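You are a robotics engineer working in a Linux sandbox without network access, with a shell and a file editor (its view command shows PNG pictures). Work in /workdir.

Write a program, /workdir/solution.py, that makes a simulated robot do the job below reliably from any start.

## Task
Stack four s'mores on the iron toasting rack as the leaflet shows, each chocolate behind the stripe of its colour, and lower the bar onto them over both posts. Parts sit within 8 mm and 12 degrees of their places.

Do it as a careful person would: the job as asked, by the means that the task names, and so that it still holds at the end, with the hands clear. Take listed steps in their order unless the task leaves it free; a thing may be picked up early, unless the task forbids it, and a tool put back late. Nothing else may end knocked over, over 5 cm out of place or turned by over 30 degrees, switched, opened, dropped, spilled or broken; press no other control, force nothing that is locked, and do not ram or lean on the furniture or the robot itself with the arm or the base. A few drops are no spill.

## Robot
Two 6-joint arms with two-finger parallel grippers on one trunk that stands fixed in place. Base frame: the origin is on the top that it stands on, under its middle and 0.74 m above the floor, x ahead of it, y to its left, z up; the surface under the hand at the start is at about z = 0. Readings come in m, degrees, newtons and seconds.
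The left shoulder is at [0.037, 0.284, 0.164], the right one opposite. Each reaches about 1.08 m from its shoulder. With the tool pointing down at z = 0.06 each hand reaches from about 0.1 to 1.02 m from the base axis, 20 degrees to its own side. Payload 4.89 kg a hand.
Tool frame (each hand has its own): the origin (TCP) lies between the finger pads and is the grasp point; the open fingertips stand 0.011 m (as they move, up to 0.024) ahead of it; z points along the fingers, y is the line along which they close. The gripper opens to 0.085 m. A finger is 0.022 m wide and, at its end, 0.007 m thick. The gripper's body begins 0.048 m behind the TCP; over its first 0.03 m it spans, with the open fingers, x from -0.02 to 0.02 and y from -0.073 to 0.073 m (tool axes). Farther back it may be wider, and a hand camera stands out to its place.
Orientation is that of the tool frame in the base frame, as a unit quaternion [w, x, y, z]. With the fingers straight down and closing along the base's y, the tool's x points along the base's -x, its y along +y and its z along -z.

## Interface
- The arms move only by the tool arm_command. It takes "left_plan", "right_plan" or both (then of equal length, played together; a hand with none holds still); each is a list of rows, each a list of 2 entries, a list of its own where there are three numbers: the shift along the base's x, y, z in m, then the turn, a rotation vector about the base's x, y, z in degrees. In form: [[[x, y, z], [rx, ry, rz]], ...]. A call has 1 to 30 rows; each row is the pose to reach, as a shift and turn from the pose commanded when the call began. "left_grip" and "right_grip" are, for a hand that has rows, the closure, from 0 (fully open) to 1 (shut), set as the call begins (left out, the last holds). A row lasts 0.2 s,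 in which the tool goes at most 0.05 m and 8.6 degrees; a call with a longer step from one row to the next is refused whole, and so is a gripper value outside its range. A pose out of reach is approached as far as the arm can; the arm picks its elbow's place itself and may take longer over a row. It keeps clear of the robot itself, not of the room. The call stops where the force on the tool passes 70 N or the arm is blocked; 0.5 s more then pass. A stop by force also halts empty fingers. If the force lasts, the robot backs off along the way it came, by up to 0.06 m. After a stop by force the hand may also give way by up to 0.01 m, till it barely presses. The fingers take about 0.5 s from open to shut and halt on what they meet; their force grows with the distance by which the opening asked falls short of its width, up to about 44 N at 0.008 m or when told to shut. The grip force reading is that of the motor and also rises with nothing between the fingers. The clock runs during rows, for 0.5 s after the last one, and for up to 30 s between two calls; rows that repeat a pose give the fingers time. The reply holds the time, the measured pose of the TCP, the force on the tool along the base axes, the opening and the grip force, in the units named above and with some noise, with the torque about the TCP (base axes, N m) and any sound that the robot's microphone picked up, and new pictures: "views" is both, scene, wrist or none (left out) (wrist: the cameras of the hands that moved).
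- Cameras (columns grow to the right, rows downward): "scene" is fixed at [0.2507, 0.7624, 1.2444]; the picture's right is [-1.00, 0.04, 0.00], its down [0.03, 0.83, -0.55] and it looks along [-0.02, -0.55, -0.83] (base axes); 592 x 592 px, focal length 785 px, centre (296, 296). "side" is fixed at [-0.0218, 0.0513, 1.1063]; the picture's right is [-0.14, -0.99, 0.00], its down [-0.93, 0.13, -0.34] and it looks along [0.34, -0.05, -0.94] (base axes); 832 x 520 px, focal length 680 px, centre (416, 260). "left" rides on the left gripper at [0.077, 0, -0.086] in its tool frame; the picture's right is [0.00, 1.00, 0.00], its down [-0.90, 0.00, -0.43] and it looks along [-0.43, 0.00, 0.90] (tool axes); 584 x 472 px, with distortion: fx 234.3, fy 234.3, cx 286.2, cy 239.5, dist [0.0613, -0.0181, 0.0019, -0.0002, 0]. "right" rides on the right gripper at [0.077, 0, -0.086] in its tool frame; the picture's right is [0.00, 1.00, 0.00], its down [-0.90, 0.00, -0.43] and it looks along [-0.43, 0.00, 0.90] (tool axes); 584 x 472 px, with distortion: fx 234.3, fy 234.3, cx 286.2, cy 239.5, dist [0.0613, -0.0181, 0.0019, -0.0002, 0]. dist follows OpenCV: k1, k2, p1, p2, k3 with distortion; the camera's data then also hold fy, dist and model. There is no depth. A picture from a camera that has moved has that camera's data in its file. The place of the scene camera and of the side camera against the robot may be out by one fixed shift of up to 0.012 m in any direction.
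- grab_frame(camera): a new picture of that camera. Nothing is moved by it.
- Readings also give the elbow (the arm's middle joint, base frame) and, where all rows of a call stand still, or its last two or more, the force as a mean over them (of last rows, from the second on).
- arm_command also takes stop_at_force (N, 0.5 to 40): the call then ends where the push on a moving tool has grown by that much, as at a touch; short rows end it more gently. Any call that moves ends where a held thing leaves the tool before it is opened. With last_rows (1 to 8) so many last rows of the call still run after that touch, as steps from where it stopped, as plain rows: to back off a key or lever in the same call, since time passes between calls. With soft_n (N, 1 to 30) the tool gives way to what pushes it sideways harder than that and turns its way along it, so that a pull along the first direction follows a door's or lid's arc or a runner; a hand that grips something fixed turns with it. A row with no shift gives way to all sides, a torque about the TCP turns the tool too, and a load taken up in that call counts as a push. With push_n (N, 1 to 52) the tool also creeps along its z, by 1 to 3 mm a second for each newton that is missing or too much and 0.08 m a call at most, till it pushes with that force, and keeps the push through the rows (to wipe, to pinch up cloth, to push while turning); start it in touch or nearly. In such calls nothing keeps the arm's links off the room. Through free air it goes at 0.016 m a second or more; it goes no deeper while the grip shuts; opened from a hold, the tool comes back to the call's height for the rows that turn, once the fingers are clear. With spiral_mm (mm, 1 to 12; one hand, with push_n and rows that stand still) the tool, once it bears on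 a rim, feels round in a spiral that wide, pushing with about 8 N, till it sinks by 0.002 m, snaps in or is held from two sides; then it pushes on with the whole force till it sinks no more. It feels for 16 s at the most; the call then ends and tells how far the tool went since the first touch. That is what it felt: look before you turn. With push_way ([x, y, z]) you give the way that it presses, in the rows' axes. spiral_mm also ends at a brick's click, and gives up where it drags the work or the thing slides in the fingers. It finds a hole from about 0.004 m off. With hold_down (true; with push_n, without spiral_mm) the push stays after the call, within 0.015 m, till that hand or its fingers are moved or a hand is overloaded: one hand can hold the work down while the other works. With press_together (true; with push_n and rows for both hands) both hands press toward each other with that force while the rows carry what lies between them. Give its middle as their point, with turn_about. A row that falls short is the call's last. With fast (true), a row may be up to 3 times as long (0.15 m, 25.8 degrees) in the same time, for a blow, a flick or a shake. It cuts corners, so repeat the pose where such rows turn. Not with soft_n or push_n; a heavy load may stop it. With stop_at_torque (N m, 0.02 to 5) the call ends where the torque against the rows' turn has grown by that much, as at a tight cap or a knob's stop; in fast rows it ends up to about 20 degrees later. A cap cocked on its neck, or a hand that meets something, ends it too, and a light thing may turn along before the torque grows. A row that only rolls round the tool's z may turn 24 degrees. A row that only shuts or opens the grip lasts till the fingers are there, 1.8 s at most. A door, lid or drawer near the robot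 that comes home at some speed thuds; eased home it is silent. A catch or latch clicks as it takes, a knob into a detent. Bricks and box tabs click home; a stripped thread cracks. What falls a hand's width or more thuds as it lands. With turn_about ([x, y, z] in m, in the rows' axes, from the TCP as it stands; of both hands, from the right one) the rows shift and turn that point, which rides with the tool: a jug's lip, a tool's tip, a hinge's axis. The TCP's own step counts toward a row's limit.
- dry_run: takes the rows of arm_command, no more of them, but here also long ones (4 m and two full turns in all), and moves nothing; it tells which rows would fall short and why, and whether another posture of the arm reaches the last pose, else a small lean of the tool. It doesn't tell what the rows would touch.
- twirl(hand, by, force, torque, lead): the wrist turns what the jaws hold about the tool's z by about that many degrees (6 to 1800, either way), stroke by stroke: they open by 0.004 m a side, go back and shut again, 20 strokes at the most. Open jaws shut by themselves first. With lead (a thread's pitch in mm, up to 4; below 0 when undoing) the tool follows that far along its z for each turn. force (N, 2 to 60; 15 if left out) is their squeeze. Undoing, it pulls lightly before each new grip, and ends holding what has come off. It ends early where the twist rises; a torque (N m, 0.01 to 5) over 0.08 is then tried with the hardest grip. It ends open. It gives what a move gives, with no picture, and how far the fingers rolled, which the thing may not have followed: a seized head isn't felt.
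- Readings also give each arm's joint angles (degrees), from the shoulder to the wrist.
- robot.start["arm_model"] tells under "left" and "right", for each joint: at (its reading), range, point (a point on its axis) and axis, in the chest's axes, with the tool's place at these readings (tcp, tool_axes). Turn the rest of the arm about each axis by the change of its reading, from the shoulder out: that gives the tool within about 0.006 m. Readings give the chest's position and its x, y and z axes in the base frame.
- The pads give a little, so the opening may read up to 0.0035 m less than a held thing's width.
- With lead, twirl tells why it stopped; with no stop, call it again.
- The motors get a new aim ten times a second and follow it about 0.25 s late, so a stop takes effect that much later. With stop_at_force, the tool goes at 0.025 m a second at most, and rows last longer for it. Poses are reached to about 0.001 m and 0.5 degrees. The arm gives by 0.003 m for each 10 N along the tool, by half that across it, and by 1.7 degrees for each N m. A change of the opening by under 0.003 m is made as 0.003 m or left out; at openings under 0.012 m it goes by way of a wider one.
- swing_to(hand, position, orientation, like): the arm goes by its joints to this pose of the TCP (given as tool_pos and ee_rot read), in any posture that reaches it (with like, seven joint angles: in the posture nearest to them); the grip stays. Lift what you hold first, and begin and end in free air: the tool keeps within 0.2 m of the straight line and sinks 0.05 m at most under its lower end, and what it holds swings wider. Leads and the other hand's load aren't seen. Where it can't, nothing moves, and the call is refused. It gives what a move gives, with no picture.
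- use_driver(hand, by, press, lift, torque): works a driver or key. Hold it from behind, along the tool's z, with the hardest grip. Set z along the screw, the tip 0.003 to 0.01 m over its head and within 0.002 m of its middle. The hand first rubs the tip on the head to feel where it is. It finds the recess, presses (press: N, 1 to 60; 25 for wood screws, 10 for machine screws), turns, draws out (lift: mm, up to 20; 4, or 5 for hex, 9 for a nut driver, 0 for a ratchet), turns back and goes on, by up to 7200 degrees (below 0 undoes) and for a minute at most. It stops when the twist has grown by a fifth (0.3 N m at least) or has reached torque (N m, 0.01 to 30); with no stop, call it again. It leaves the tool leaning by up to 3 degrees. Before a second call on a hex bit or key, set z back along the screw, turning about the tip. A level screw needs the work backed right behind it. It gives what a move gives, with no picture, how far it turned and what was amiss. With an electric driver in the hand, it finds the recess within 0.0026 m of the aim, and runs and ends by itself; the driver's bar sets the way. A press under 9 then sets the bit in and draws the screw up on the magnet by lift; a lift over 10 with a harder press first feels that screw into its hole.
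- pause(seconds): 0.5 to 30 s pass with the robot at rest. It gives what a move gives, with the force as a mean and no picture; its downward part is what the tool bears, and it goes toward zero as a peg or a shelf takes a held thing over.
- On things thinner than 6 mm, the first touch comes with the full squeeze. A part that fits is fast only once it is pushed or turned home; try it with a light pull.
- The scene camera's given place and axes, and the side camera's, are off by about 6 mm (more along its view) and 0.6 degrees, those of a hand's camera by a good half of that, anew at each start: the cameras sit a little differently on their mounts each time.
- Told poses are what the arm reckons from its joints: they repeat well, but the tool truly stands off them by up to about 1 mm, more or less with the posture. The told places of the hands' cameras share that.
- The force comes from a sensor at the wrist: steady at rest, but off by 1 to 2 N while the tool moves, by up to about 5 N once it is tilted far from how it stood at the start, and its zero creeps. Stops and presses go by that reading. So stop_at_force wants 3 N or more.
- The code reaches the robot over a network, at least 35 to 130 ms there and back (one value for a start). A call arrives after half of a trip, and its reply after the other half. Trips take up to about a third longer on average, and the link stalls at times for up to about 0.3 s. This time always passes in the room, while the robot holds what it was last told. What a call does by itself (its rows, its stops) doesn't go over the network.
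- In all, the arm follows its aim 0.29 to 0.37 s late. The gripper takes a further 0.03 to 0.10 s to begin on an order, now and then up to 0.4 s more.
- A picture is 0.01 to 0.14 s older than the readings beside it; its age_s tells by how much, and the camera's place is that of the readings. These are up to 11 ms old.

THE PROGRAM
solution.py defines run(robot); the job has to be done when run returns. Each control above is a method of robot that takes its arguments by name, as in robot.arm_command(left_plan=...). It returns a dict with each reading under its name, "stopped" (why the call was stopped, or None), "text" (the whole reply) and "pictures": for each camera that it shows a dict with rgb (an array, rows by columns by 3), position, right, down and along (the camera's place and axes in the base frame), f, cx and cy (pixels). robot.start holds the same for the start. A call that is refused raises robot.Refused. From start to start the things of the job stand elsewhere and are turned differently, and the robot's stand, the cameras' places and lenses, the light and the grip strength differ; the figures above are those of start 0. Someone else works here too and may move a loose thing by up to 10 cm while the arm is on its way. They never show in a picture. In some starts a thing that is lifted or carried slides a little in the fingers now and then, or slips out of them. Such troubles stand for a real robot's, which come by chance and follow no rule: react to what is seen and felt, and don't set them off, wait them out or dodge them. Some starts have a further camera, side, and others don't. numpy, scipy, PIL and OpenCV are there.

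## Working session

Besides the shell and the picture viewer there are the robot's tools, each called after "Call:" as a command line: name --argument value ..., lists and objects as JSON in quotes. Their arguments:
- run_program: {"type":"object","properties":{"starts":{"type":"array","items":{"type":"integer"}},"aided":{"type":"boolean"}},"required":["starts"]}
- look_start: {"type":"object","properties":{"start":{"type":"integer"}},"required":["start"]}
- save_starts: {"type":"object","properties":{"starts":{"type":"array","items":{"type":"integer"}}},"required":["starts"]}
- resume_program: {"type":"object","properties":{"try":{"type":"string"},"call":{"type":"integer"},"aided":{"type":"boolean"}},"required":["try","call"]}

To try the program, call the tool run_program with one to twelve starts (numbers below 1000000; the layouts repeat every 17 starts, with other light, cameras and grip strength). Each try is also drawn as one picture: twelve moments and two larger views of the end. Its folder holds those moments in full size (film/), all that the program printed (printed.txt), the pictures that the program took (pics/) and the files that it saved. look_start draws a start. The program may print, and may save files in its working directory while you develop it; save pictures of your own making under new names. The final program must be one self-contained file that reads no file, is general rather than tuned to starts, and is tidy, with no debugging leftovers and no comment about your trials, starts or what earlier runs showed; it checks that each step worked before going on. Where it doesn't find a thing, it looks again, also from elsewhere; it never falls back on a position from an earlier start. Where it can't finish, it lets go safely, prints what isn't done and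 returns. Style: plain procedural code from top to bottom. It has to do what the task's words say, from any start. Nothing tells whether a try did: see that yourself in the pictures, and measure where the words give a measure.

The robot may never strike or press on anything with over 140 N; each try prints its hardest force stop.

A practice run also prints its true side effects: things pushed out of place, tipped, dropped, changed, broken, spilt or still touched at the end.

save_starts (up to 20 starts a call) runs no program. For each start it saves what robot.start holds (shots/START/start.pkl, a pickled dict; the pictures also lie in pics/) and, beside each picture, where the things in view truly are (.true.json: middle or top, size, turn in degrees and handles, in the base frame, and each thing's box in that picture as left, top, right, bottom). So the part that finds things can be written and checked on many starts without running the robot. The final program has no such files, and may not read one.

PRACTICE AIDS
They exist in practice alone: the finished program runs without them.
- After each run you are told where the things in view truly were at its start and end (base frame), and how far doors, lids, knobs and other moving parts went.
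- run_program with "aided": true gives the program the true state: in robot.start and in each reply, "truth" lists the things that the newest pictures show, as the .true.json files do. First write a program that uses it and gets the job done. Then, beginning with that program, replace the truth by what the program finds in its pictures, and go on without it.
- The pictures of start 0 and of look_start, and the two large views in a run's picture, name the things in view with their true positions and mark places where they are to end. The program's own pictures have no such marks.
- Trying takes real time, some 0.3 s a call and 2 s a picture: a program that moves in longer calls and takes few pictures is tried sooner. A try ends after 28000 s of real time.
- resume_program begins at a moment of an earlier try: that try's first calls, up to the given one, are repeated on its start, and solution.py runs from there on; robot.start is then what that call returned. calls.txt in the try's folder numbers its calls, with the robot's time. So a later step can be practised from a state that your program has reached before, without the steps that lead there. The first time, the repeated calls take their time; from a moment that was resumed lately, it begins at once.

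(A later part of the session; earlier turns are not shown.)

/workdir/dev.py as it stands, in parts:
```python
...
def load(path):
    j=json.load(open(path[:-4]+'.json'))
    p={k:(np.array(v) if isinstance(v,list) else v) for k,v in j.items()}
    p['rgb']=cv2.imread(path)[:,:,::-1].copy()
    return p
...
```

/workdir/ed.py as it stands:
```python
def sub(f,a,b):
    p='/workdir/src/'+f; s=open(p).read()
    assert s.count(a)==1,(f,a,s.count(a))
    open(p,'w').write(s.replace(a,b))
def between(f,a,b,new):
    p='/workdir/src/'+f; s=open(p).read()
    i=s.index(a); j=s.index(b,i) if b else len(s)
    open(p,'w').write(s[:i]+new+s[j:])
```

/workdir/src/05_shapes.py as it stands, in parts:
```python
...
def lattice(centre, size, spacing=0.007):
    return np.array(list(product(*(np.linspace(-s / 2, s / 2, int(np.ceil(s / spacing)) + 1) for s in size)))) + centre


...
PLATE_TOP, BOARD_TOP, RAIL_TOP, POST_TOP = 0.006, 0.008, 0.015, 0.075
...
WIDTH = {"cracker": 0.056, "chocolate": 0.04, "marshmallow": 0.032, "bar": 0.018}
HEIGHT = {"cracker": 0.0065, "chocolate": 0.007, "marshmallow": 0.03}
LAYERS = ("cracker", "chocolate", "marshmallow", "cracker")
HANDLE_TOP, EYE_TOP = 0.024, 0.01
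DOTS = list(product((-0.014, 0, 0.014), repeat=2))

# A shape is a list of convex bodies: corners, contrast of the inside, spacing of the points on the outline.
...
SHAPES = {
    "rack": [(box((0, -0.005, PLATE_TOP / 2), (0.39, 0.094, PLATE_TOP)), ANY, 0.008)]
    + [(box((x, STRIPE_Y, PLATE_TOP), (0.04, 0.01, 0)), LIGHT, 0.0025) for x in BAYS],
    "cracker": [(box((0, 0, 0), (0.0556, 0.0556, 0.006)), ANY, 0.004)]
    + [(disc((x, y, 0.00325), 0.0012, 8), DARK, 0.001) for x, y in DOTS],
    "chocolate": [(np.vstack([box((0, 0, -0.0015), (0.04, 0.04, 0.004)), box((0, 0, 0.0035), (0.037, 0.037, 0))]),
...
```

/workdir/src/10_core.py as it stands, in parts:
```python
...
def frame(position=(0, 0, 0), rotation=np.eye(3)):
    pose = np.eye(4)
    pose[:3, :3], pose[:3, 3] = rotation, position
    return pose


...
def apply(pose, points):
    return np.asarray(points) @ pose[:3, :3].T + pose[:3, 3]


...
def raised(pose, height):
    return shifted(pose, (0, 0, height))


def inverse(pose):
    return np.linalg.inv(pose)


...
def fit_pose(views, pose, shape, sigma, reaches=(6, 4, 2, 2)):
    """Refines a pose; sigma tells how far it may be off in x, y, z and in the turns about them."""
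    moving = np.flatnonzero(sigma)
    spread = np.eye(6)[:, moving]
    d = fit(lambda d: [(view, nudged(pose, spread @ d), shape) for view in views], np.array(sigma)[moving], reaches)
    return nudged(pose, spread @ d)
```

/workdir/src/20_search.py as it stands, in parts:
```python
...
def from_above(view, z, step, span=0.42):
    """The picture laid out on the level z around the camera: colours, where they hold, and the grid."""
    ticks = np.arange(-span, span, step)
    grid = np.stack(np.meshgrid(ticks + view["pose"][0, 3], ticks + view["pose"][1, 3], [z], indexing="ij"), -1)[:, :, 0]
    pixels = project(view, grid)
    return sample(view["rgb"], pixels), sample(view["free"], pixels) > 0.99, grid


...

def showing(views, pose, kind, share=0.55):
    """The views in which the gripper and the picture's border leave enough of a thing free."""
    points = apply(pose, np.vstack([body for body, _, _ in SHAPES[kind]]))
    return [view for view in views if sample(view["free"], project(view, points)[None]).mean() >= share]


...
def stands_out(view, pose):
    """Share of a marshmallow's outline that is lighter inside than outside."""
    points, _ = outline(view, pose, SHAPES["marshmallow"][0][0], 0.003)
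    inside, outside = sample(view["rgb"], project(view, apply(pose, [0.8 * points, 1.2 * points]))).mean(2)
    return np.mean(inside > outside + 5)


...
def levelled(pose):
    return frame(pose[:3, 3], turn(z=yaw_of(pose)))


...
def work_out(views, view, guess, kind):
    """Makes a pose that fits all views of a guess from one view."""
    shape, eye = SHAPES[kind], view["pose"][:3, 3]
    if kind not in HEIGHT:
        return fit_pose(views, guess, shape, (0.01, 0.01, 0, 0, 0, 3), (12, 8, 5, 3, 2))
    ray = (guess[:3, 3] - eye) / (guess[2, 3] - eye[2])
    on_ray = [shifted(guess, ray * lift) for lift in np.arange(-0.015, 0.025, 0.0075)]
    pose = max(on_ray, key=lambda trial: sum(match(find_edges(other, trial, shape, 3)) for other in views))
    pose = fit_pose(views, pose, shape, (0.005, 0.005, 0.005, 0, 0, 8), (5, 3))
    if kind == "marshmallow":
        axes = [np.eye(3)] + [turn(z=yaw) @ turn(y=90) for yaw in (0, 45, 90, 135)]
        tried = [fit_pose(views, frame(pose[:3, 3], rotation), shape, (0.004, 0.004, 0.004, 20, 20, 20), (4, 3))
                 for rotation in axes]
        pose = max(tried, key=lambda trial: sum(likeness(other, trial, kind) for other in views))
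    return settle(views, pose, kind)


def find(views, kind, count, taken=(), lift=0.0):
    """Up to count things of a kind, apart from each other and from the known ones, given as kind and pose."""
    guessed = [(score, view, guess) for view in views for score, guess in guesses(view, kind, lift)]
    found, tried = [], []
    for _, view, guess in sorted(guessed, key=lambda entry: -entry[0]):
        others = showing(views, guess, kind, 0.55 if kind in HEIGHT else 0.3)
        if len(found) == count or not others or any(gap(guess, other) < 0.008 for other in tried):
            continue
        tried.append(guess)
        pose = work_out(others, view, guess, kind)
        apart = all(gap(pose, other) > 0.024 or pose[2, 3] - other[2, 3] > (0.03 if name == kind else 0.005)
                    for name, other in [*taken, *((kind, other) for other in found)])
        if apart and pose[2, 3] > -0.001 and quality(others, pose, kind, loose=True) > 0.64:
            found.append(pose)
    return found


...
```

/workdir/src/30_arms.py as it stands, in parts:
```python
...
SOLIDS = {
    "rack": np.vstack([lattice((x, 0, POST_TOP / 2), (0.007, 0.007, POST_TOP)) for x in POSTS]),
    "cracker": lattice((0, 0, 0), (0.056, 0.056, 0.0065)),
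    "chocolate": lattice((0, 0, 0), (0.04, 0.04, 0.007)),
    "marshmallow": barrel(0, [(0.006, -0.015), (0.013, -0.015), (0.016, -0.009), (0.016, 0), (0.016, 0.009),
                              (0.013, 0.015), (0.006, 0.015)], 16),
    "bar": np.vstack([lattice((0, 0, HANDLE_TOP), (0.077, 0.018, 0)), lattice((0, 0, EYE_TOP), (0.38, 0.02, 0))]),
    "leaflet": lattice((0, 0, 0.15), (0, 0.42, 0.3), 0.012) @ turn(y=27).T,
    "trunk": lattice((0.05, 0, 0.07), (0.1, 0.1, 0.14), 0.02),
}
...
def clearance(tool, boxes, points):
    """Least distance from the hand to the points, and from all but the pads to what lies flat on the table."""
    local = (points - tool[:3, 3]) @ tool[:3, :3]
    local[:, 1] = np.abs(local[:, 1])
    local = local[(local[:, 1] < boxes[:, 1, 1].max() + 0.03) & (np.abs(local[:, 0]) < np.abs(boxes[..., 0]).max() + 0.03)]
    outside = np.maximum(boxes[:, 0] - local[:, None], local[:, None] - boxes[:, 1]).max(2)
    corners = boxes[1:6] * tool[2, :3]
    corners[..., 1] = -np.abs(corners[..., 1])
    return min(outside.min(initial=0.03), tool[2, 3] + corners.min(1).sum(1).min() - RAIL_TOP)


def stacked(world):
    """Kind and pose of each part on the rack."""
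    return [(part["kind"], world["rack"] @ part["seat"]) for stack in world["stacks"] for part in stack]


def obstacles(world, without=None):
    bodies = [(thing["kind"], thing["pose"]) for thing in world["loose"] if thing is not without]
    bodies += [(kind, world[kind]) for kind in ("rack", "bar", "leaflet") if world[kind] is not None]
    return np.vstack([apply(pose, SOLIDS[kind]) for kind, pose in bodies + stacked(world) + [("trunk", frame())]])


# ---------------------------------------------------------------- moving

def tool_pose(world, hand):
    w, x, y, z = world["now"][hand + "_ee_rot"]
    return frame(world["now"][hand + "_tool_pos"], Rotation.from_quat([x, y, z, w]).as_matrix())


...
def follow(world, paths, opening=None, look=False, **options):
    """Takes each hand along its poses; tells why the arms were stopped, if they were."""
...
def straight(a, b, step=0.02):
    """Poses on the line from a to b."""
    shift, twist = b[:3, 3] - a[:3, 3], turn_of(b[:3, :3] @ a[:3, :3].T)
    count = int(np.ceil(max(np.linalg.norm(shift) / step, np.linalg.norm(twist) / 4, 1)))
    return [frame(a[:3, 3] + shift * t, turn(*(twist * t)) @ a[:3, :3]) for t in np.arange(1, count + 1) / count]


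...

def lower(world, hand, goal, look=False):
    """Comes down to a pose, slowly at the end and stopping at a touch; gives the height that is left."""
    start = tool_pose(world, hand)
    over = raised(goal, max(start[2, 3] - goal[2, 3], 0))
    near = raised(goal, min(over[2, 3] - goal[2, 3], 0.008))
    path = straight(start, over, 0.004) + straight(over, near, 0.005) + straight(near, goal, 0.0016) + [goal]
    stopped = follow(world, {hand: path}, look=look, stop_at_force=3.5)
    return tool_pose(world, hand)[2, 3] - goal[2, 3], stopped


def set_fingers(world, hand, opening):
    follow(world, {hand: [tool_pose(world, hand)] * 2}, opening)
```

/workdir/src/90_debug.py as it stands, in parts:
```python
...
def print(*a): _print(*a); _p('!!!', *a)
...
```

```bash
cd /workdir; cat src/70_run.py src/90_debug.py exp/bar1.py exp/puff.py; cat lib.py; cat build.sh ed.py
```

```text
# ---------------------------------------------------------------- the job

def recover(world):
    """Puts back what a hand still holds, and takes both hands out of the way."""
    held = world["held"]
    if held and holding(world):
        hand, back = held["hand"], held["back"]
        path = route(world, hand, tool_pose(world, hand), raised(back, HOVER), loaded_boxes(held["kind"], held["hold"]))
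        if path:
            follow(world, {hand: path})
        lower(world, hand, back)
    if held:
        let_go(world)
    for hand in (world["hand"], other_hand(world["hand"])):
        park(world, hand)


def run(robot):
    world = {"robot": robot, "now": dict(robot.start), "mounts": {}, "refused": [], "hand": "left", "held": None,
             "rack": None, "bar": None, "leaflet": None, "loose": [], "stacks": [[] for _ in BAYS],
             "white_bays": None, "white_above": 90}
    for attempt in range(4):
        try:
            if attempt:
                recover(world)
            survey(world)
            stack_all(world)
            recover(world)
            print("Done.")
            return
        except Trouble as trouble:
            print(f"Starting over from a new survey: {trouble}.")


# ======== DEVELOPMENT ONLY
import time, pickle, functools, traceback
np.set_printoptions(precision=1, suppress=True, linewidth=200)
_T0 = time.time(); _LOG = []; _W = {}
_print = print; _TXT = []
def _p(*a): _TXT.append(' '.join(map(str, (f"[{time.time()-_T0:4.0f}s t={_W['w']['now']['t']:.0f}]", *a))))
def print(*a): _print(*a); _p('!!!', *a)
def _f(P): return None if P is None else f"({P[0,3]*1e3:.1f},{P[1,3]*1e3:.1f},{P[2,3]*1e3:.1f} yaw {yaw_of(P):.1f} tilt {tilt_of(P):.0f})"
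def _wrap(name, after=None, before=None):
    f = globals()[name]
    def g(*a, **k):
        if before: before(*a, **k)
        r = f(*a, **k)
        if after: after(r, *a, **k)
        return r
    globals()[name] = g
def _truth(P, kind):
    n = {'rack': 'iron', 'cracker': 'graham', 'chocolate': 'choc', 'marshmallow': 'marsh', 'bar': 'bar'}[kind]
    T = [t for t in _W['w']['now'].get('truth') or [] if n in t['name']]
    if not T: return ''
    t = min(T, key=lambda t: np.linalg.norm(P[:3, 3] - t['centre']))
    return f" TRUTH-est {(t['centre']-P[:3,3])*1e3} yaw {wrap(t['yaw']-yaw_of(P),90):.1f} tilt {t['tilt']}"
def _view(r, world, hand):
    r['id'] = len(_LOG)
    p = world['now']['pictures'][hand]
    _LOG.append(dict(hand=hand, picture={k: v for k, v in p.items() if k != 'rgb'}, png=cv2.imencode('.png', p['rgb'])[1], tool=r['tool'],
                     opening=world['now'][hand + '_grip_width'], truth=world['now'].get('truth'), t=world['now']['t'], notes=[]))
_wrap('view_of', _view)
def _note(view, *a): _LOG[view['id']]['notes'].append(a)
_wrap('survey', lambda r, w: _p('survey: rack', _f(w['rack']), 'bar', _f(w['bar']), 'leaflet', _f(w['leaflet']), 'white', w['white_bays'], 'stacks', [len(s) for s in w['stacks']], '\n   ' + '\n   '.join(f"{t['kind']} {_f(t['pose'])} {t['shade']:.0f}" for t in w['loose'])), lambda w: _W.update(w=w))
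_wrap('calibrate', lambda r, w, h, v: _p('calibrated', h, w['mounts'][h][:3, 3] * 1e3, turn_of(w['mounts'][h][:3, :3]), _f(w['rack'])))
_wrap('can_do', lambda r, w, j: _p('JOB' if r else 'refused', j['hand'], j['thing']['kind'], _f(j['from']), '-> bay', j.get('bay'), _f(j['to']), 'lean', round(tilt_of(j['hold']))))
_wrap('lower', lambda r, w, h, g, **k: _p('  lowered: left %.1f' % (r[0] * 1e3), r[1], 'off', (tool_pose(w, h)[:3, 3] - g[:3, 3]) * 1e3, 'F', w['now'][h + '_force']))
_wrap('set_fingers', lambda r, w, h, o: _p('  fingers', o, w['now'][h + '_grip_width'], w['now'][h + '_grasp_force'], 'F', w['now'][h + '_force']))
def _again(view, pose, kind, within):
    s = slide_to_fit([view], pose, kind); _note(view, 'again', kind, pose, within)
    _p('  see', view['id'], (s[:3, 3] - pose[:3, 3]) * 1e3, 'yaw %.1f like %.2f' % (wrap(yaw_of(s) - yaw_of(pose)), likeness(view, s, kind)), _truth(s, kind))
_wrap('see_again', None, _again)
_wrap('see_in_hand', lambda r, v, e, kind: _p('  in hand', v['id'], (r[:3, 3] - e[:3, 3]) @ v['tool'][:3, :3] * 1e3, 'tilt %.1f like %.2f' % (tilt_of(r), likeness(v, r, kind)), 'grip', _W['w']['now'][v['hand'] + '_grasp_force'], _truth(r, kind)), lambda v, e, kind: _note(v, 'hand', kind, e))
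_wrap('see_rack', lambda r, w, v, held=(): _p('  rack', (r[:3, 3] - w['rack'][:3, 3]) * 1e3, '%.2f like %.2f' % (yaw_of(r) - yaw_of(w['rack']), likeness(without_parts(v, stacked(w) + list(held)), r, 'rack'))), lambda w, v, held=(): _note(v, 'rack', w['rack'], stacked(w) + list(held)))
_run = run
class _Robot:
    def __init__(s, r): s.r = r; s.start = r.start
    def __getattr__(s, n): return getattr(s.r, n)
    def dry_run(s, **k):
        r = s.r.dry_run(**k)
        if 'short' in r['text']: _p('  dry:', r['text'][:230])
        return r
_wrap('holding', lambda r, w: r or _p('  not holding', w['now'][w['held']['hand'] + '_grasp_force'], w['now'][w['held']['hand'] + '_grip_width']))
def run(robot):
    robot = _Robot(robot)
    try:
        _run(robot)
    except Exception:
        print(traceback.format_exc())
    w = {k: v for k, v in _W['w'].items() if k not in ('robot', 'now')}
    for t in w['loose'] + sum(w['stacks'], []): t.pop('views', None)
    pickle.dump((_LOG, w), open('log.pkl', 'wb'))
    _p('end')
    open('log.txt', 'w').write('\n'.join(_TXT) + '\n')

import pickle, os, glob
np.set_printoptions(precision=2, suppress=True, linewidth=200)
def F(P): return f"({P[0,3]*1e3:.1f},{P[1,3]*1e3:.1f},{P[2,3]*1e3:.1f} yaw {yaw_of(P):.2f} tilt {tilt_of(P):.2f})"
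def overhead(world, hand, pose, level):
    axes = pointing_down(wrap(yaw_of(pose) + 90, 180))
    goal = frame(apply(pose, (0, 0, level + 0.21)) - axes @ (0.077, 0, -0.086), axes)
    return travel(world, {hand: goal}, 0.085, look=True)[0]

def ends(a, b):
    return apply(inverse(b) @ a, [(x, 0, 0) for x in POSTS])[:, :3] - [(x, 0, 0) for x in POSTS]

def run(robot):
    s = os.getcwd().split("start")[-1]
    world = pickle.load(open(f"/workdir/runs/008_start{s}/log.pkl", "rb"))[1]
    world.update(robot=robot, now=dict(robot.start))
    hand = "left"
    v1 = overhead(world, hand, world["rack"], POST_TOP)
    rack0 = fit_pose([without_parts(v1, stacked(world))], world["rack"], SHAPES["rack"], (0.003, 0.003, 0, 0, 0, 1))
    rack = fit_pose([v1], rack0, SHAPES["posts"], (0.002, 0.002, 0.001, 0, 0, 0.5), (3, 2, 2))
    print("rack", F(world["rack"]), F(rack0), F(rack), likeness(v1, rack, "posts"))
    v2 = overhead(world, hand, world["bar"], EYE_TOP)
    bar0 = fit_pose([v2], world["bar"], SHAPES["bar"], (0.003, 0.003, 0, 0, 0, 1))
    bar = fit_pose([v2], bar0, SHAPES["eyes"], (0.002, 0.002, 0.001, 0, 0, 0.5), (3, 2, 2))
    print("bar", F(world["bar"]), F(bar0), F(bar), likeness(v2, bar, "eyes"))
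    rack[2, 3] = bar[2, 3] = 0
    world["bar"] = None
    grip = hold("bar", 0)
    pts = obstacles(world)
    opts = [(burden(world, hand, b @ grip, "bar", pts) + burden(world, hand, raised(r, 0.056) @ grip, "bar", pts), b, r)
            for b in twins(bar, "bar") for r in twins(rack, "bar") if b[:3, 0] @ r[:3, 0] > 0]
    print([o[0] for o in opts])
    _, bar, rack = min(opts, key=lambda o: o[0])
    v3, = travel(world, {hand: raised(bar @ grip, HOVER)}, 0.03, look=True)
    print("lower", lower(world, hand, bar @ grip))
    set_fingers(world, hand, 0.008)
    follow(world, {hand: [tool_pose(world, hand)]}, look=True); v4 = view_of(world, hand)
    tool = tool_pose(world, hand)
    now = world["now"]
    print("gripped", now[hand + "_grip_width"], now[hand + "_grasp_force"], now[hand + "_force"], now[hand + "_wrist_torque"], ends(tool @ inverse(grip), bar).ravel() * 1e3)
    held = inverse(tool) @ bar
    held = frame((held[0, 3], 0, held[2, 3]), turn(y=turn_of(held[:3, :3] @ grip[:3, :3])[1]) @ grip[:3, :3].T)
    grip = inverse(held)
    path = route(world, hand, tool, raised(rack, POST_TOP + 0.005) @ grip, loaded_boxes("bar", grip))
    v5, = move(world, {hand: path}, look=True)
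    def rest():
        now.update(robot.pause(seconds=0.5))
        return np.array([*now[hand + "_force"], *now[hand + "_wrist_torque"]])
    print("carrying", rest())
    for v in (v3, v4, v5):
        e = bar if v is v3 else v["tool"] @ held
        p = fit_pose([v], e, SHAPES["bar"], (0.003, 0.003, 0, 0, 0, 1), (5, 3, 2))
        print(" in hand", ends(p, e).ravel() * 1e3, likeness(v, p, "bar"))
    def aim(goal):
        out = []
        for _ in range(5):
            e = ends(tool_pose(world, hand) @ held, goal)
            out.append(np.abs(e[:, :2]).max() * 1e3)
            if out[-1] < 0.35:
                break
            follow(world, {hand: [goal @ grip] * 2})
        return np.array(out)
    for dx, dy, dyaw in [(0, 0, 0), (1.5, 0, 0), (-1.5, 0, 0), (0, 1.5, 0), (0, -1.5, 0), (2.5, 0, 0), (-2.5, 0, 0), (0, 2.5, 0), (0, -2.5, 0), (0, 2, 0.65), (0, -2, 0.65), (0, 0, 0)]:
        base = rack @ frame((dx * 1e-3, dy * 1e-3, 0), turn(z=dyaw))
        a = aim(raised(base, POST_TOP + 0.004))
        r0 = rest()
        here = tool_pose(world, hand)
        st = follow(world, {hand: straight(here, raised(here, -0.007), 0.001)}, stop_at_force=3.5)
        r1 = rest()
        print((dx, dy, dyaw), "aim", a, "ends", ends(tool_pose(world, hand) @ held, raised(rack, POST_TOP)).ravel() * 1e3, bool(st), "dF", (r1 - r0)[:3] @ rack[:3, :3], "dT", (r1 - r0)[3:] @ rack[:3, :3])
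        here = tool_pose(world, hand)
        if (dx, dy, dyaw) != (0, 0, 0) or len(a) == 0 or "again" not in world:
            world["again"] = 1
            follow(world, {hand: [raised(here, 0.004), raised(here, 0.007), raised(here, 0.007)]})
    here = tool_pose(world, hand)
    st = follow(world, {hand: straight(here, raised(here, 0.0555 - (here @ held)[2, 3]), 0.0015)}, stop_at_force=3.5)
    print("down", st, ends(tool_pose(world, hand) @ held, rack).ravel() * 1e3, rest())
    set_fingers(world, hand, 0.03)
    here = tool_pose(world, hand)
    move(world, {hand: straight(here, raised(here, 0.05), 0.01)}, look=True)
    v6 = overhead(world, hand, world["rack"], POST_TOP)
    p = fit_pose([v6], raised(rack, 0.056), SHAPES["bar"], (0.003, 0.003, 0.003, 0, 0.5, 1))
    print("final", ends(p, rack).ravel() * 1e3, likeness(v6, p, "bar"))
    pickle.dump(([v1, v2, v3, v4, v5, v6], rack, bar, held), open("bar.pkl", "wb"))

def soft_opening(world, hand):
    asked = 0.0287
    for n in range(6):
        set_fingers(world, hand, asked)
        landed = world["now"][hand + "_grip_width"]
        set_fingers(world, hand, 0.044)
        if -0.0007 < landed - asked < -0.00015:
            break
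        asked = landed + 0.0003 if landed < 0.0295 else landed - 0.0007
    return asked, landed, n

def run(robot):
    world = {"robot": robot, "now": dict(robot.start), "mounts": {}, "refused": [], "hand": "left", "held": None,
             "rack": None, "bar": None, "leaflet": None, "loose": [], "stacks": [[] for _ in BAYS]}
    puffs = [t for t in robot.start["truth"] if "marsh" in t["name"] and t["tilt"] < 2 and 0.3 < t["centre"][0] < 0.5]
    for hand in SIDE: park(world, hand)
    for n, t in enumerate(puffs[:2]):
        c = np.array(t["centre"]); hand = "left" if c[1] > 0 else "right"
        park(world, other_hand(hand))
        out = []
        W = lambda: world['now'][hand + '_grip_width']
        tool = frame(c) @ hold("marshmallow", 0)
        travel(world, {hand: raised(tool, 0.04)}, 0.044)
        for k in range(14):
            tool = frame(c + (0, (0.7e-3, -0.7e-3)[k % 2], 0)) @ hold("marshmallow", 0)
            move(world, {hand: straight(tool_pose(world, hand), raised(tool, 0.04), 0.02)})
            ask, L, tries = soft_opening(world, hand)
            move(world, {hand: straight(tool_pose(world, hand), tool, 0.015)})
            set_fingers(world, hand, ask)
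            out.append(f"{tries}:{ask*1e3:.1f}{(W()-ask)*1e3:+.1f}/{world['now'][hand + '_grasp_force']}")
            set_fingers(world, hand, 0.044)
        print(" ".join(out))
        move(world, {hand: straight(tool, raised(tool, 0.06))})
import glob
for _f in sorted(glob.glob('/workdir/src/[0-8]*.py')): exec(compile(open(_f).read(),_f,'exec'))
import dev,mont,time,pickle
np.set_printoptions(precision=2,suppress=True,linewidth=170)
def tool(S,h): q=S[h+'_ee_rot']; return frame(S[h+'_tool_pos'],Rotation.from_quat([*q[1:],q[0]]).as_matrix())
CAL=pickle.load(open('/workdir/cal.pkl','rb'))
def data(calibrated=True,only=None):
    for s,f in dev.runs():
        if (calibrated and s<30) or (only and s not in only): continue
        st,L,T=dev.getlog(f)
        V=[dict(make_view(h,p,tool(S,h),S[h+'_grip_width'],CAL[s,h][0] if calibrated else np.eye(4)),tag=tag,hand=h) for tag,h,S,p,tr in L]
        yield s,V,T
def draw(v,pose,shape,im=None,k=1,col=(255,0,0)):
    if im is None: im=cv2.resize(v['rgb'].astype(np.uint8),None,fx=k,fy=k,interpolation=cv2.INTER_CUBIC)
    for b,_,sp in shape:
        p,n=outline(v,pose,b,sp/2)
        for q in (project(v,apply(pose,p))+0.5)*k-0.5: cv2.circle(im,tuple(np.round(q).astype(int)),0,col,-1)
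    return im
def patch(v,pose,z,hx,hy,res):
    g=np.stack(np.meshgrid(np.arange(-hx,hx,res),-np.arange(-hy,hy,res),[z]),-1)[:,:,0]
    return sample(v['rgb'],project(v,apply(pose,g))).clip(0,255).astype(np.uint8)
def crop(v,pose,shape,half=50,k=3):
    im=draw(v,pose,shape,k=k); c=(project(v,pose[:3,3])*k).astype(int); h=half*k
    im=cv2.copyMakeBorder(im,h,h,h,h,0); c=np.clip(c,0,[584*k,472*k]); return im[c[1]:c[1]+2*h,c[0]:c[0]+2*h,::-1].copy()
def runlog(run):
    L,w=pickle.load(open(glob.glob(f'/workdir/runs/{run}*/log.pkl')[0],'rb'))
    V=[]
    for i,e in enumerate(L):
        p=dict(e['picture'],rgb=cv2.imdecode(e['png'],1))
        V.append(dict(make_view(e['hand'],p,e['tool'],e['opening'],w['mounts'].get(e['hand'],np.eye(4))),id=i,notes=e['notes'],truth=e['truth'],t=e['t'],opening=e['opening']))
    return V,w
def sheet(ims,cols,out='v/a.png',k=1):
    ims=list(ims)+[np.zeros_like(ims[0])]*(-len(ims)%cols)
    im=np.vstack([np.hstack(ims[i:i+cols]) for i in range(0,len(ims),cols)])
    cv2.imwrite(out,cv2.resize(im,None,fx=k,fy=k,interpolation=cv2.INTER_AREA))
def bgr(v): return v['rgb'].astype(np.uint8)[:,:,::-1]
#!/bin/sh
cd /workdir
if [ "$1" = final ]; then cat src/[0-8]*.py > solution.py; else cat src/*.py > solution.py; fi
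python3 -m py_compile solution.py && wc -l solution.py
def sub(f,a,b):
    p='/workdir/src/'+f; s=open(p).read()
    assert s.count(a)==1,(f,a,s.count(a))
    open(p,'w').write(s.replace(a,b))
def between(f,a,b,new):
    p='/workdir/src/'+f; s=open(p).read()
    i=s.index(a); j=s.index(b,i) if b else len(s)
    open(p,'w').write(s[:i]+new+s[j:])
```

```bash
cd /workdir; ls runs/014_start48 runs/014_start48/film; cat runs/014_start48/printed.txt | head -50; ls runs | tr '\n' ' '; ls start0/pics
```

```text
runs/014_start48:
bar.pkl
calls.txt
film
film.png
pics
printed.txt
solution.py

runs/014_start48/film:
00_0s.png
01_36s.png
02_59s.png
03_110s.png
04_137s.png
05_183s.png
06_234s.png
07_296s.png
08_370s.png
09_463s.png
10_574s.png
11_705s.png
rack (204.2,72.3,0.0 yaw -64.60 tilt 0.00) (203.8,72.1,0.0 yaw -64.49 tilt 0.00) (203.6,72.1,0.3 yaw -64.52 tilt 0.00) 0.8206847350538333
bar (369.5,100.3,0.0 yaw 92.03 tilt 0.00) (368.4,100.9,0.0 yaw 92.07 tilt 0.00) (368.6,100.9,0.1 yaw 92.09 tilt 0.00) 0.9877150172522338
[np.float64(2.926660042429697), np.float64(0.8999999999999992)]
lower (np.float64(0.00046470588235294), None)
gripped 0.02 29.2 [-0.8, 0.0, 1.3] [0.03, 0.04, -0.01] [ 0.51 -0.74 -0.09  0.51  0.38  1.42]
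carrying [ 0.3   0.   -1.   -0.01  0.06  0.  ]
 in hand [ 1.2   0.87  0.    1.2  -0.66  0.  ] 0.7641821103500323
 in hand [ 1.05  0.58 -0.    1.05 -0.3   0.  ] 0.7455989766211646
 in hand [ 1.73 -0.37  0.01  1.73 -0.39  0.01] 0.7709183556195018
(0, 0, 0) aim [1.37 0.64 0.36 0.35] ends [ 0.09 -0.59 -3.12  0.09 -0.01 -2.68] False dF [-0.5   0.35  0.8 ] dT [-0.04 -0.07  0.  ]
(1.5, 0, 0) aim [1.45 0.41 1.12 0.64 0.32] ends [ 1.12 -0.08 -2.96  1.12  0.5  -2.44] False dF [-0.63  0.3   0.5 ] dT [-0.02  0.17 -0.03]
(-1.5, 0, 0) aim [3.02 0.34] ends [-1.39 -0.43 -2.92 -1.39  0.14 -2.48] False dF [ 0.52  0.64 -0.4 ] dT [-0.08  0.05 -0.01]
(0, 1.5, 0) aim [1.84 0.62 1.41 0.46 0.5 ] ends [ 0.33  1.09 -4.05  0.33  1.67 -2.55] False dF [0.58 0.06 0.  ] dT [0.   0.05 0.01]
(0, -1.5, 0) aim [2.94 0.6  1.66 0.99 0.78] ends [ 0.27 -1.51 -2.51  0.27 -1.54 -2.89] False dF [-0.77  0.7   0.5 ] dT [ 0.06  0.04 -0.08]
(2.5, 0, 0) aim [2.45 1.15 1.4  1.17 1.71] ends [ 1.98  0.95 -1.93  1.98 -0.06 -1.27] True dF [-0.12 -0.94  1.1 ] dT [0.1  0.13 0.05]
(-2.5, 0, 0) aim [4.57 0.94 1.16 1.03 1.03] ends [-2.06 -0.04 -2.82 -2.06 -1.05 -2.98] False dF [1.15 0.56 1.9 ] dT [-0.01 -0.21  0.07]
(0, 2.5, 0) aim [4.04 0.98 1.01 0.8  1.36] ends [ 0.07  1.31 -3.83  0.07  1.88 -2.18] False dF [-0.23  0.22 -0.1 ] dT [-0.06 -0.08 -0.03]
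(0, -2.5, 0) aim [5.07 1.5  1.22 1.45 1.72] ends [-0.34 -2.8  -1.54 -0.34 -2.23 -2.46] False dF [0.43 1.13 1.1 ] dT [ 0.05  0.3  -0.08]
(0, 2, 0.65) aim [6.06 1.31 1.28 0.88 0.59] ends [ 0.44 -0.28 -3.81  0.39  4.45  0.41] False dF [-0.45 -0.01  1.5 ] dT [-0.01 -0.3   0.  ]
(0, -2, 0.65) aim [4.54 1.62 0.62 0.62 1.36] ends [-0.27 -4.82 -1.35 -0.31 -0.09 -3.25] False dF [-0.2  -1.35  2.2 ] dT [0.19 0.21 0.  ]
(0, 0, 0) aim [4.78 1.27 1.15 0.42 1.32] ends [ 0.05 -0.68 -3.12  0.05 -0.1  -2.68] False dF [ 1.53 -0.51 -0.5 ] dT [0.08 0.23 0.02]
down None [ 0.23 -0.37 55.68  0.23  0.2  56.72] [ 0.7  -1.1  -1.2   0.09  0.06 -0.01]
final [-0.6  -1.14 57.41 -0.6   0.11 57.23] 0.7841345860448335
002_start0 003_start0 004_start0 005_start19 005_start24 006_start34 006_start35 006_start37 006_start39 006_start41 006_start43 006_start44 006_start47 006_start48 006_start49 007_start43 007_start47 008_start37 008_start41 008_start43 008_start44 008_start47 008_start48 009_start51 009_start52 009_start55 009_start56 009_start57 009_start59 009_start62 009_start63 009_start66 009_start67 010_start44 010_start56 010_start59 010_start63 011_start44 011_start56 012_start44 012_start56 012_start59 013_start44 013_start47 013_start56 013_start63 014_start48 000_left.json
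000_left.png
000_right.json
000_right.png
000_scene.json
000_scene.png
000_side.json
000_side.png
```

View /workdir/start0/pics/000_scene.png

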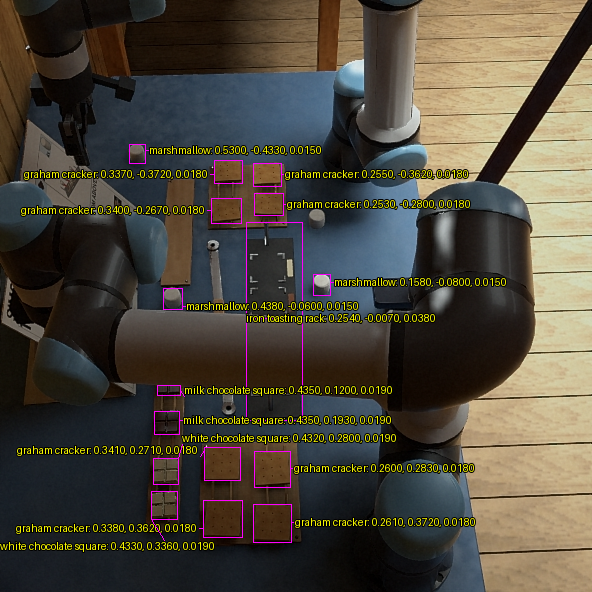

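View /workdir/runs/014_start48/film.png

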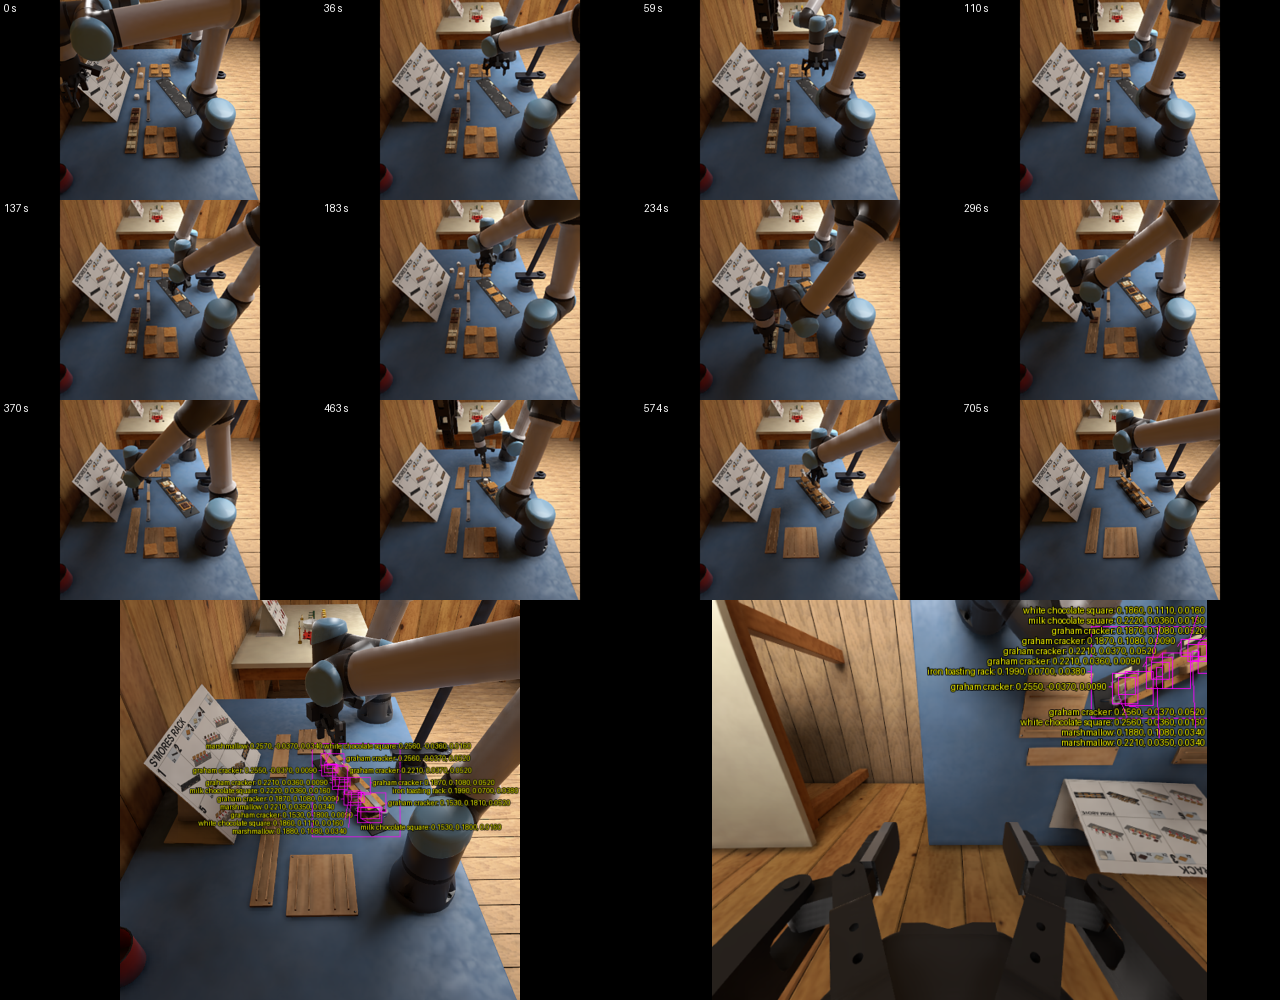

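```bash
cd /workdir; cat runs/013_*/printed.txt | cut -c1-260; for d in runs/009_*; do echo $d $(grep -E "^   (cracker|chocolate)" $d/log.txt | head -12 | awk '{print substr($1,1,2) $NF}' | tr '\n' ' '); done; grep -h '!!!' runs/008_*/log.txt runs/009_*/log.txt | cut -c1-170
```

```text
0:28.7+0.2/1.2 1:29.2-0.3/0.1 1:29.2+0.1/1.2 1:29.6+0.4/0.0 5:29.3+0.0/0.6 1:29.6-0.3/0.2 0:28.7+0.6/0.4 0:28.7+0.2/0.8 0:28.7+0.2/0.6 5:28.9-0.0/0.5 1:29.2+0.1/0.6 5:29.3+0.0/0.7 1:29.6-0.3/0.4 0:28.7+0.6/0.4
1:29.2+0.1/1.1 1:29.6+0.0/1.0 0:28.7+0.6/1.6 1:29.2+0.1/1.0 1:29.6+0.0/1.2 0:28.7+0.2/1.1 1:29.2+0.1/1.8 1:29.6+0.0/0.9 0:28.7+0.2/1.4 1:29.2+0.1/1.2 1:29.6+0.0/0.4 0:28.7+0.2/1.9 1:29.2+0.1/1.3 1:29.6-0.7/1.6
5:29.3+0.2/1.4 0:28.7+0.6/1.5 5:29.3+0.2/1.6 0:28.7+0.6/1.6 5:29.3+0.2/1.2 0:28.7+0.6/1.7 4:29.3+0.2/1.3 0:28.7+0.6/1.4 1:29.1+0.4/1.2 0:28.7+0.6/1.5 1:29.1+0.4/1.3 0:28.7+0.6/1.3 1:29.1+0.4/1.6 0:28.7+0.6/1.4
0:28.7+0.6/1.3 1:29.1+0.4/0.8 0:28.7+0.1/1.9 1:29.1+0.2/0.8 1:29.6-0.1/0.8 2:28.8+0.5/1.0 5:29.3+0.2/1.0 0:28.7+0.1/1.2 1:29.1+0.2/0.7 1:29.6-0.1/1.0 5:28.8+0.5/1.0 5:29.3+0.2/0.5 0:28.7+0.1/1.2 1:29.1+0.2/0.7
1:29.1+0.4/1.5 1:29.4+0.1/1.3 0:28.7+0.4/1.1 1:29.1+0.4/1.0 1:29.4+0.1/1.5 0:28.7+0.4/2.0 1:29.1+0.4/1.2 1:29.4+0.1/1.0 0:28.7+0.4/1.8 1:29.1+0.4/1.3 0:28.7-0.8/2.1 1:29.1+0.0/1.2 1:29.4+0.1/1.3 0:28.7+0.1/1.7
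1:29.1+0.0/1.8 1:29.4+0.1/0.9 0:28.7+0.4/1.8 1:29.1+0.0/1.8 1:29.4+0.1/1.4 0:28.7+0.4/1.3 1:29.1+0.0/1.1 1:29.4+0.1/0.9 0:28.7+0.1/0.9 1:29.1+0.0/1.1 1:29.4+0.1/0.5 0:28.7+0.1/1.7 1:29.1+0.0/0.8 1:29.4+0.1/1.5
0:28.7+0.5/1.2 1:29.0+0.6/2.1 1:29.5+0.1/0.8 0:28.7+0.5/1.1 1:29.0+0.2/1.6 1:29.5+0.1/1.2 0:28.7+0.0/1.1 1:29.0+0.2/1.2 1:29.5+0.1/1.4 0:28.7+0.0/1.3 1:29.0+0.2/1.1 1:29.5+0.1/1.3 0:28.7+0.0/1.3 1:29.0+0.2/1.4
1:29.0+0.2/1.4 1:29.5+0.1/1.2 0:28.7+0.0/1.1 1:29.0+0.2/0.8 1:29.5+0.1/1.3 0:28.7+0.0/0.6 1:29.0+0.2/1.4 5:29.2+0.4/1.2 0:28.7+0.0/0.6 1:29.0+0.2/1.5 2:29.2+0.0/1.3 0:28.7-0.3/1.9 1:29.5+0.1/1.2 0:28.7+0.0/1.7
runs/009_start51
runs/009_start52
runs/009_start55
runs/009_start56
runs/009_start57
runs/009_start59
runs/009_start62
runs/009_start63
runs/009_start66
runs/009_start67
[ 357s t=221] !!! Starting over from a new survey: the arm was stopped: stopped in row 8 (left hand): the held thing left the tool; the commanded pose is now the measured
[ 528s t=400] !!! Starting over from a new survey: the fingers missed the marshmallow.
[ 593s t=464] !!! Starting over from a new survey: the fingers missed the marshmallow.
[ 628s t=504] !!! Starting over from a new survey: the marshmallow is not where it was.
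[ 416s t=299] !!! Starting over from a new survey: the arm was stopped: stopped in row 16 (right hand): the held thing left the tool; the commanded pose is now the measur
[ 509s t=402] !!! Starting over from a new survey: the chocolate is not where it was.
[ 564s t=461] !!! Starting over from a new survey: the chocolate is not where it was.
[ 723s t=530] !!! Starting over from a new survey: no cracker can be brought to the rack.
[ 570s t=429] !!! Starting over from a new survey: the fingers missed the marshmallow.
[ 618s t=483] !!! Starting over from a new survey: the marshmallow has slipped out of the fingers.
[ 789s t=603] !!! Starting over from a new survey: the marshmallow met something above its place.
[ 956s t=736] !!! Starting over from a new survey: the marshmallow met something above its place.
[ 701s t=475] !!! Starting over from a new survey: the fingers missed the marshmallow.
[ 858s t=595] !!! Starting over from a new survey: the fingers missed the marshmallow.
[1000s t=713] !!! Starting over from a new survey: the fingers missed the marshmallow.
[1142s t=830] !!! Starting over from a new survey: the fingers missed the marshmallow.
[ 471s t=334] !!! Starting over from a new survey: the fingers missed the marshmallow.
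[ 813s t=643] !!! Done.
[ 662s t=539] !!! Done.grep: runs/009_start51/log.txt: No such file or directory
grep: runs/009_start52/log.txt: No such file or directory
grep: runs/009_start55/log.txt: No such file or directory
grep: runs/009_start56/log.txt: No such file or directory
grep: runs/009_start57/log.txt: No such file or directory
grep: runs/009_start59/log.txt: No such file or directory
grep: runs/009_start62/log.txt: No such file or directory
grep: runs/009_start63/log.txt: No such file or directory
grep: runs/009_start66/log.txt: No such file or directory
grep: runs/009_start67/log.txt: No such file or directory
grep: runs/009_*/log.txt: No such file or directory
```

```bash
cd /workdir; sed -n 1,60p runs/009_start63/log.txt | cut -c1-200; tail -3 runs/009_start63/log.txt
```

```text
sed: can't read runs/009_start63/log.txt: No such file or directory
tail: cannot open 'runs/009_start63/log.txt' for reading: No such file or directory
```

```bash
cd /workdir; cp -r src src_bak1; cat > /tmp/e1.py <<'EOF'
from ed import *
# --- shapes
sub('05_shapes.py','HANDLE_TOP, EYE_TOP = 0.024, 0.01\n','HANDLE_TOP, EYE_TOP = 0.024, 0.01\nSTACK_TOP = PLATE_TOP + sum(HEIGHT[kind] for kind in LAYERS)\n')
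# --- search
sub('20_search.py','''    grid = np.stack(np.meshgrid(ticks + view["pose"][0, 3], ticks + view["pose"][1, 3], [z], indexing="ij"), -1)[:, :, 0]
''','''    x, y = view["pose"][:2, 3]
    grid = np.stack(np.meshgrid(ticks + x, ticks + y, [z], indexing="ij"), -1)[:, :, 0]
''')
sub('20_search.py','''    """Share of a marshmallow's outline that is lighter inside than outside."""''','''    """How far a marshmallow's outline is lighter inside than outside, 0 to 1."""''')
sub('20_search.py','return np.mean(inside > outside + 5)','return min(1.0, np.mean(inside > outside + 5) / 0.8)')
sub('20_search.py','''def showing(views, pose, kind, share=0.55):
    """The views in which the gripper and the picture's border leave enough of a thing free."""
    points = apply(pose, np.vstack([body for body, _, _ in SHAPES[kind]]))
''','''def showing(views, pose, kind, share=None):
    """The views in which the gripper and the picture's border leave enough of a thing free."""
    share = share or (0.55 if kind in HEIGHT else 0.3)
    points = apply(pose, np.vstack([body for body, _, _ in SHAPES[kind]]))
''')
sub('20_search.py','others = showing(views, guess, kind, 0.55 if kind in HEIGHT else 0.3)','others = showing(views, guess, kind)')
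sub('20_search.py','''    if kind not in HEIGHT:
        return fit_pose(views, guess, shape, (0.01, 0.01, 0, 0, 0, 3), (12, 8, 5, 3, 2))
''','''    if kind not in HEIGHT:
        sigma = (0.01, 0.01, 0.01, 3, 3, 3) if guess[2, 3] > 0 else (0.01, 0.01, 0, 0, 0, 3)
        return fit_pose(views, guess, shape, sigma, (12, 8, 5, 3, 2))
''')
# --- arms
sub('30_arms.py','''    "bar": np.vstack([lattice((0, 0, HANDLE_TOP), (0.077, 0.018, 0)), lattice((0, 0, EYE_TOP), (0.38, 0.02, 0))]),
''','''    "bar": np.vstack([lattice((0, 0, HANDLE_TOP), (0.077, 0.018, 0)),
                      lattice((0, 0, EYE_TOP / 2), (0.38, 0.02, EYE_TOP), 0.01)]),
''')
sub('30_arms.py','''    local = local[(local[:, 1] < boxes[:, 1, 1].max() + 0.03) & (np.abs(local[:, 0]) < np.abs(boxes[..., 0]).max() + 0.03)]
''','''    local = local[(np.abs(local[:, :2]) < np.abs(boxes[..., :2]).max((0, 1)) + 0.03).all(1)]
''')
between('30_arms.py','def obstacles(','# ---------------------------------------------------------------- moving','''def lying(world, without=None):
    """Kind and pose of the loose parts and of the bar."""
    return [(thing["kind"], thing["pose"]) for thing in world["loose"] + [world["bar"]]
            if thing is not without and thing["pose"] is not None]


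def solid_points(bodies):
    return np.vstack([np.empty((0, 3))] + [apply(pose, SOLIDS[kind]) for kind, pose in bodies if pose is not None])


def obstacles(world, without=None):
    fixed = [("rack", world["rack"]), ("leaflet", world["leaflet"]), ("trunk", frame())]
    return solid_points(fixed + stacked(world) + lying(world, without))


def covered(pose, kind, points):
    """Whether something lies in the room of a part at this pose, or above it."""
    local = np.abs(apply(inverse(levelled(pose)), points[points[:, 2] > pose[2, 3]])[:, :2])
    reach = np.linalg.norm(local, axis=1) if kind == "marshmallow" else local.max(1)
    return bool((reach < WIDTH[kind] / 2 - 0.003).any())


''')
between('30_arms.py','def lower(','def set_fingers','''def lower(world, hand, goal, look=False):
    """Comes down to a pose slowly, stopping at a touch; gives the height that is left."""
    start = tool_pose(world, hand)
    over = raised(goal, max(start[2, 3] - goal[2, 3], 0))
    follow(world, {hand: straight(start, over, 0.004) + straight(over, goal, 0.0018) + [goal]}, look=look,
           stop_at_force=3.5)
    return tool_pose(world, hand)[2, 3] - goal[2, 3]


''')
sub('30_arms.py','''def set_fingers(world, hand, opening):
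    follow(world, {hand: [tool_pose(world, hand)] * 2}, opening)''','''def set_fingers(world, hand, opening, look=False):
    follow(world, {hand: [tool_pose(world, hand)] * 2}, opening, look)''')
EOF
python3 /tmp/e1.py; grep -n "sum(\|settle" src/20_search.py | head
```

```text
170:def settle(views, pose, kind):
189:    pose = max(on_ray, key=lambda trial: sum(match(find_edges(other, trial, shape, 3)) for other in views))
195:        pose = max(tried, key=lambda trial: sum(likeness(other, trial, kind) for other in views))
196:    return settle(views, pose, kind)
```

```bash
cd /workdir; grep -l grab_frame runs/*/solution.py | head; grep -h -A3 -B1 grab_frame $(grep -l grab_frame runs/*/solution.py | head -1) | head -30; head -12 runs/014_start48/calls.txt | cut -c1-200; tail -5 runs/014_start48/calls.txt | cut -c1-200; cat start0/pics/000_left.json
```

```text
runs/002_start0/solution.py
runs/003_start0/solution.py
runs/004_start0/solution.py
runs/005_start19/solution.py
runs/005_start24/solution.py
runs/006_start34/solution.py
runs/006_start35/solution.py
runs/006_start37/solution.py
runs/006_start39/solution.py
runs/006_start41/solution.py
def snap(robot,h):
    r=robot.grab_frame(camera=h)
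    LOG.append((h,{k:v for k,v in S.items() if k.startswith(h)},r))
    return r
def run(robot):
1 3.0 s arm_command
2 6.9 s arm_command
3 9.9 s arm_command
4 13.8 s arm_command
5 30.0 s arm_command
6 35.9 s arm_command
7 41.1 s arm_command
8 46.2 s arm_command
9 53.0 s arm_command
10 59.3 s arm_command
11 60.5 s arm_command
12 65.6 s arm_command
314 695.0 s arm_command
315 696.0 s pause
316 697.4 s arm_command
317 699.6 s arm_command
318 705.2 s arm_command
{"position": [0.4453, 0.2042, 0.3856], "right": [0.0001, 1.0, 0.0019], "down": [0.9025, -0.0009, 0.4306], "along": [0.4306, 0.0017, -0.9025], "f": 234.3, "cx": 286.2, "cy": 239.5, "fy": 234.3, "dist": [0.0613, -0.0181, 0.0019, -0.0002, 0], "model": "radial", "age_s": 0.032}
```

```bash
cd /workdir; grep -n "snap(" runs/006_start34/solution.py | head; cat dev.py | head -40; ls runs/002_start0; python3 - <<'EOF'
import pickle,glob
for f in glob.glob('/workdir/runs/002_start0/*.pkl'):
    L=pickle.load(open(f,'rb'))
    print(f,type(L),len(L))
    try:
        for e in (L if isinstance(L,list) else L[1])[:2]:
            print([ (list(x.keys()) if isinstance(x,dict) else x) for x in e])
    except Exception as ex: print(ex)
EOF
```

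```text
22:def snap(robot,h):
import numpy as np, cv2, json, glob, pickle
from scipy.spatial.transform import Rotation as Rot
def load(path):
    j=json.load(open(path[:-4]+'.json'))
    p={k:(np.array(v) if isinstance(v,list) else v) for k,v in j.items()}
    p['rgb']=cv2.imread(path)[:,:,::-1].copy()
    return p
def proj(p,X):
    X=np.asarray(X,float)
    d=X-p['position']; x=d@p['right']; y=d@p['down']; z=d@p['along']
    z=np.where(z<1e-3,np.nan,z); x=x/z; y=y/z
    if 'dist' in p:
        k1,k2,p1,p2,k3=p['dist']; r2=x*x+y*y; g=1+k1*r2+k2*r2*r2+k3*r2**3
        x,y=x*g+2*p1*x*y+p2*(r2+2*x*x), y*g+p1*(r2+2*y*y)+2*p2*x*y
        x=np.where(r2>3,np.nan,x)
    return np.stack([p['f']*x+p['cx'],p.get('fy',p['f'])*y+p['cy']],-1)
def ortho(p,cx,cy,z,hx,hy,res):
    xs=cx+hx-np.arange(int(2*hx/res))*res; ys=cy+hy-np.arange(int(2*hy/res))*res
    X=np.stack([*np.meshgrid(xs,ys,indexing='ij'),np.full((len(xs),len(ys)),z)],-1)
    uv=np.nan_to_num(proj(p,X),nan=-10).astype(np.float32)
    return cv2.remap(p['rgb'],uv[...,0],uv[...,1],cv2.INTER_CUBIC)
def grid(im,cx,cy,hx,hy,res,step=0.01):
    im=im.copy()
    for x in np.arange(np.ceil((cx-hx)/step),(cx+hx)/step)*step:
        r=int(round((cx+hx-x)/res)); cv2.line(im,(0,r),(8,r),(255,255,0),1); cv2.putText(im,f'{x*1000:.0f}',(9,r+3),0,0.33,(255,255,0),1)
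    for y in np.arange(np.ceil((cy-hy)/step),(cy+hy)/step)*step:
        c=int(round((cy+hy-y)/res)); cv2.line(im,(c,0),(c,8),(255,255,0),1); cv2.putText(im,f'{y*1000:.0f}',(c-10,18),0,0.33,(255,255,0),1)
    return im
def save(path,im): cv2.imwrite(path,np.ascontiguousarray(im[:,:,::-1]))
def ray(p,uv):
    uv=np.asarray(uv,float).reshape(-1,2)
    K=np.array([[p['f'],0,p['cx']],[0,p.get('fy',p['f']),p['cy']],[0,0,1]])
    xy=cv2.undistortPoints(uv[:,None],K,np.array(p.get('dist',np.zeros(5)),float))[:,0]
    return xy[:,:1]*p['right']+xy[:,1:]*p['down']+p['along']
def onz(p,uv,z):
    d=ray(p,uv); return p['position']+d*((z-p['position'][2])/d[:,2:])
def tri(obs):
    A=np.zeros((3,3)); b=np.zeros(3)
    for p,uv in obs:
        d=ray(p,uv)[0]; d/=np.linalg.norm(d); M=np.eye(3)-np.outer(d,d); A+=M; b+=M@p['position']
calls.txt
film
film.png
log.pkl
pics
printed.txt
solution.py
/workdir/runs/002_start0/log.pkl <class 'list'> 11
['right', ['right_tool_pos', 'right_ee_rot', 'right_force', 'right_wrist_torque', 'right_grip_width', 'right_grasp_force', 'right_joint angles', 'right_elbow', "right joints allow a turn about the tool's z of"], ['stopped', 'text', 'taken', 'truth', 'pictures']]
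['left', ['left_tool_pos', 'left_ee_rot', 'left_force', 'left_wrist_torque', 'left_grip_width', 'left_grasp_force', 'left_joint angles', 'left_elbow', "left joints allow a turn about the tool's z of"], ['stopped', 'text', 'taken', 'truth', 'pictures']]
```

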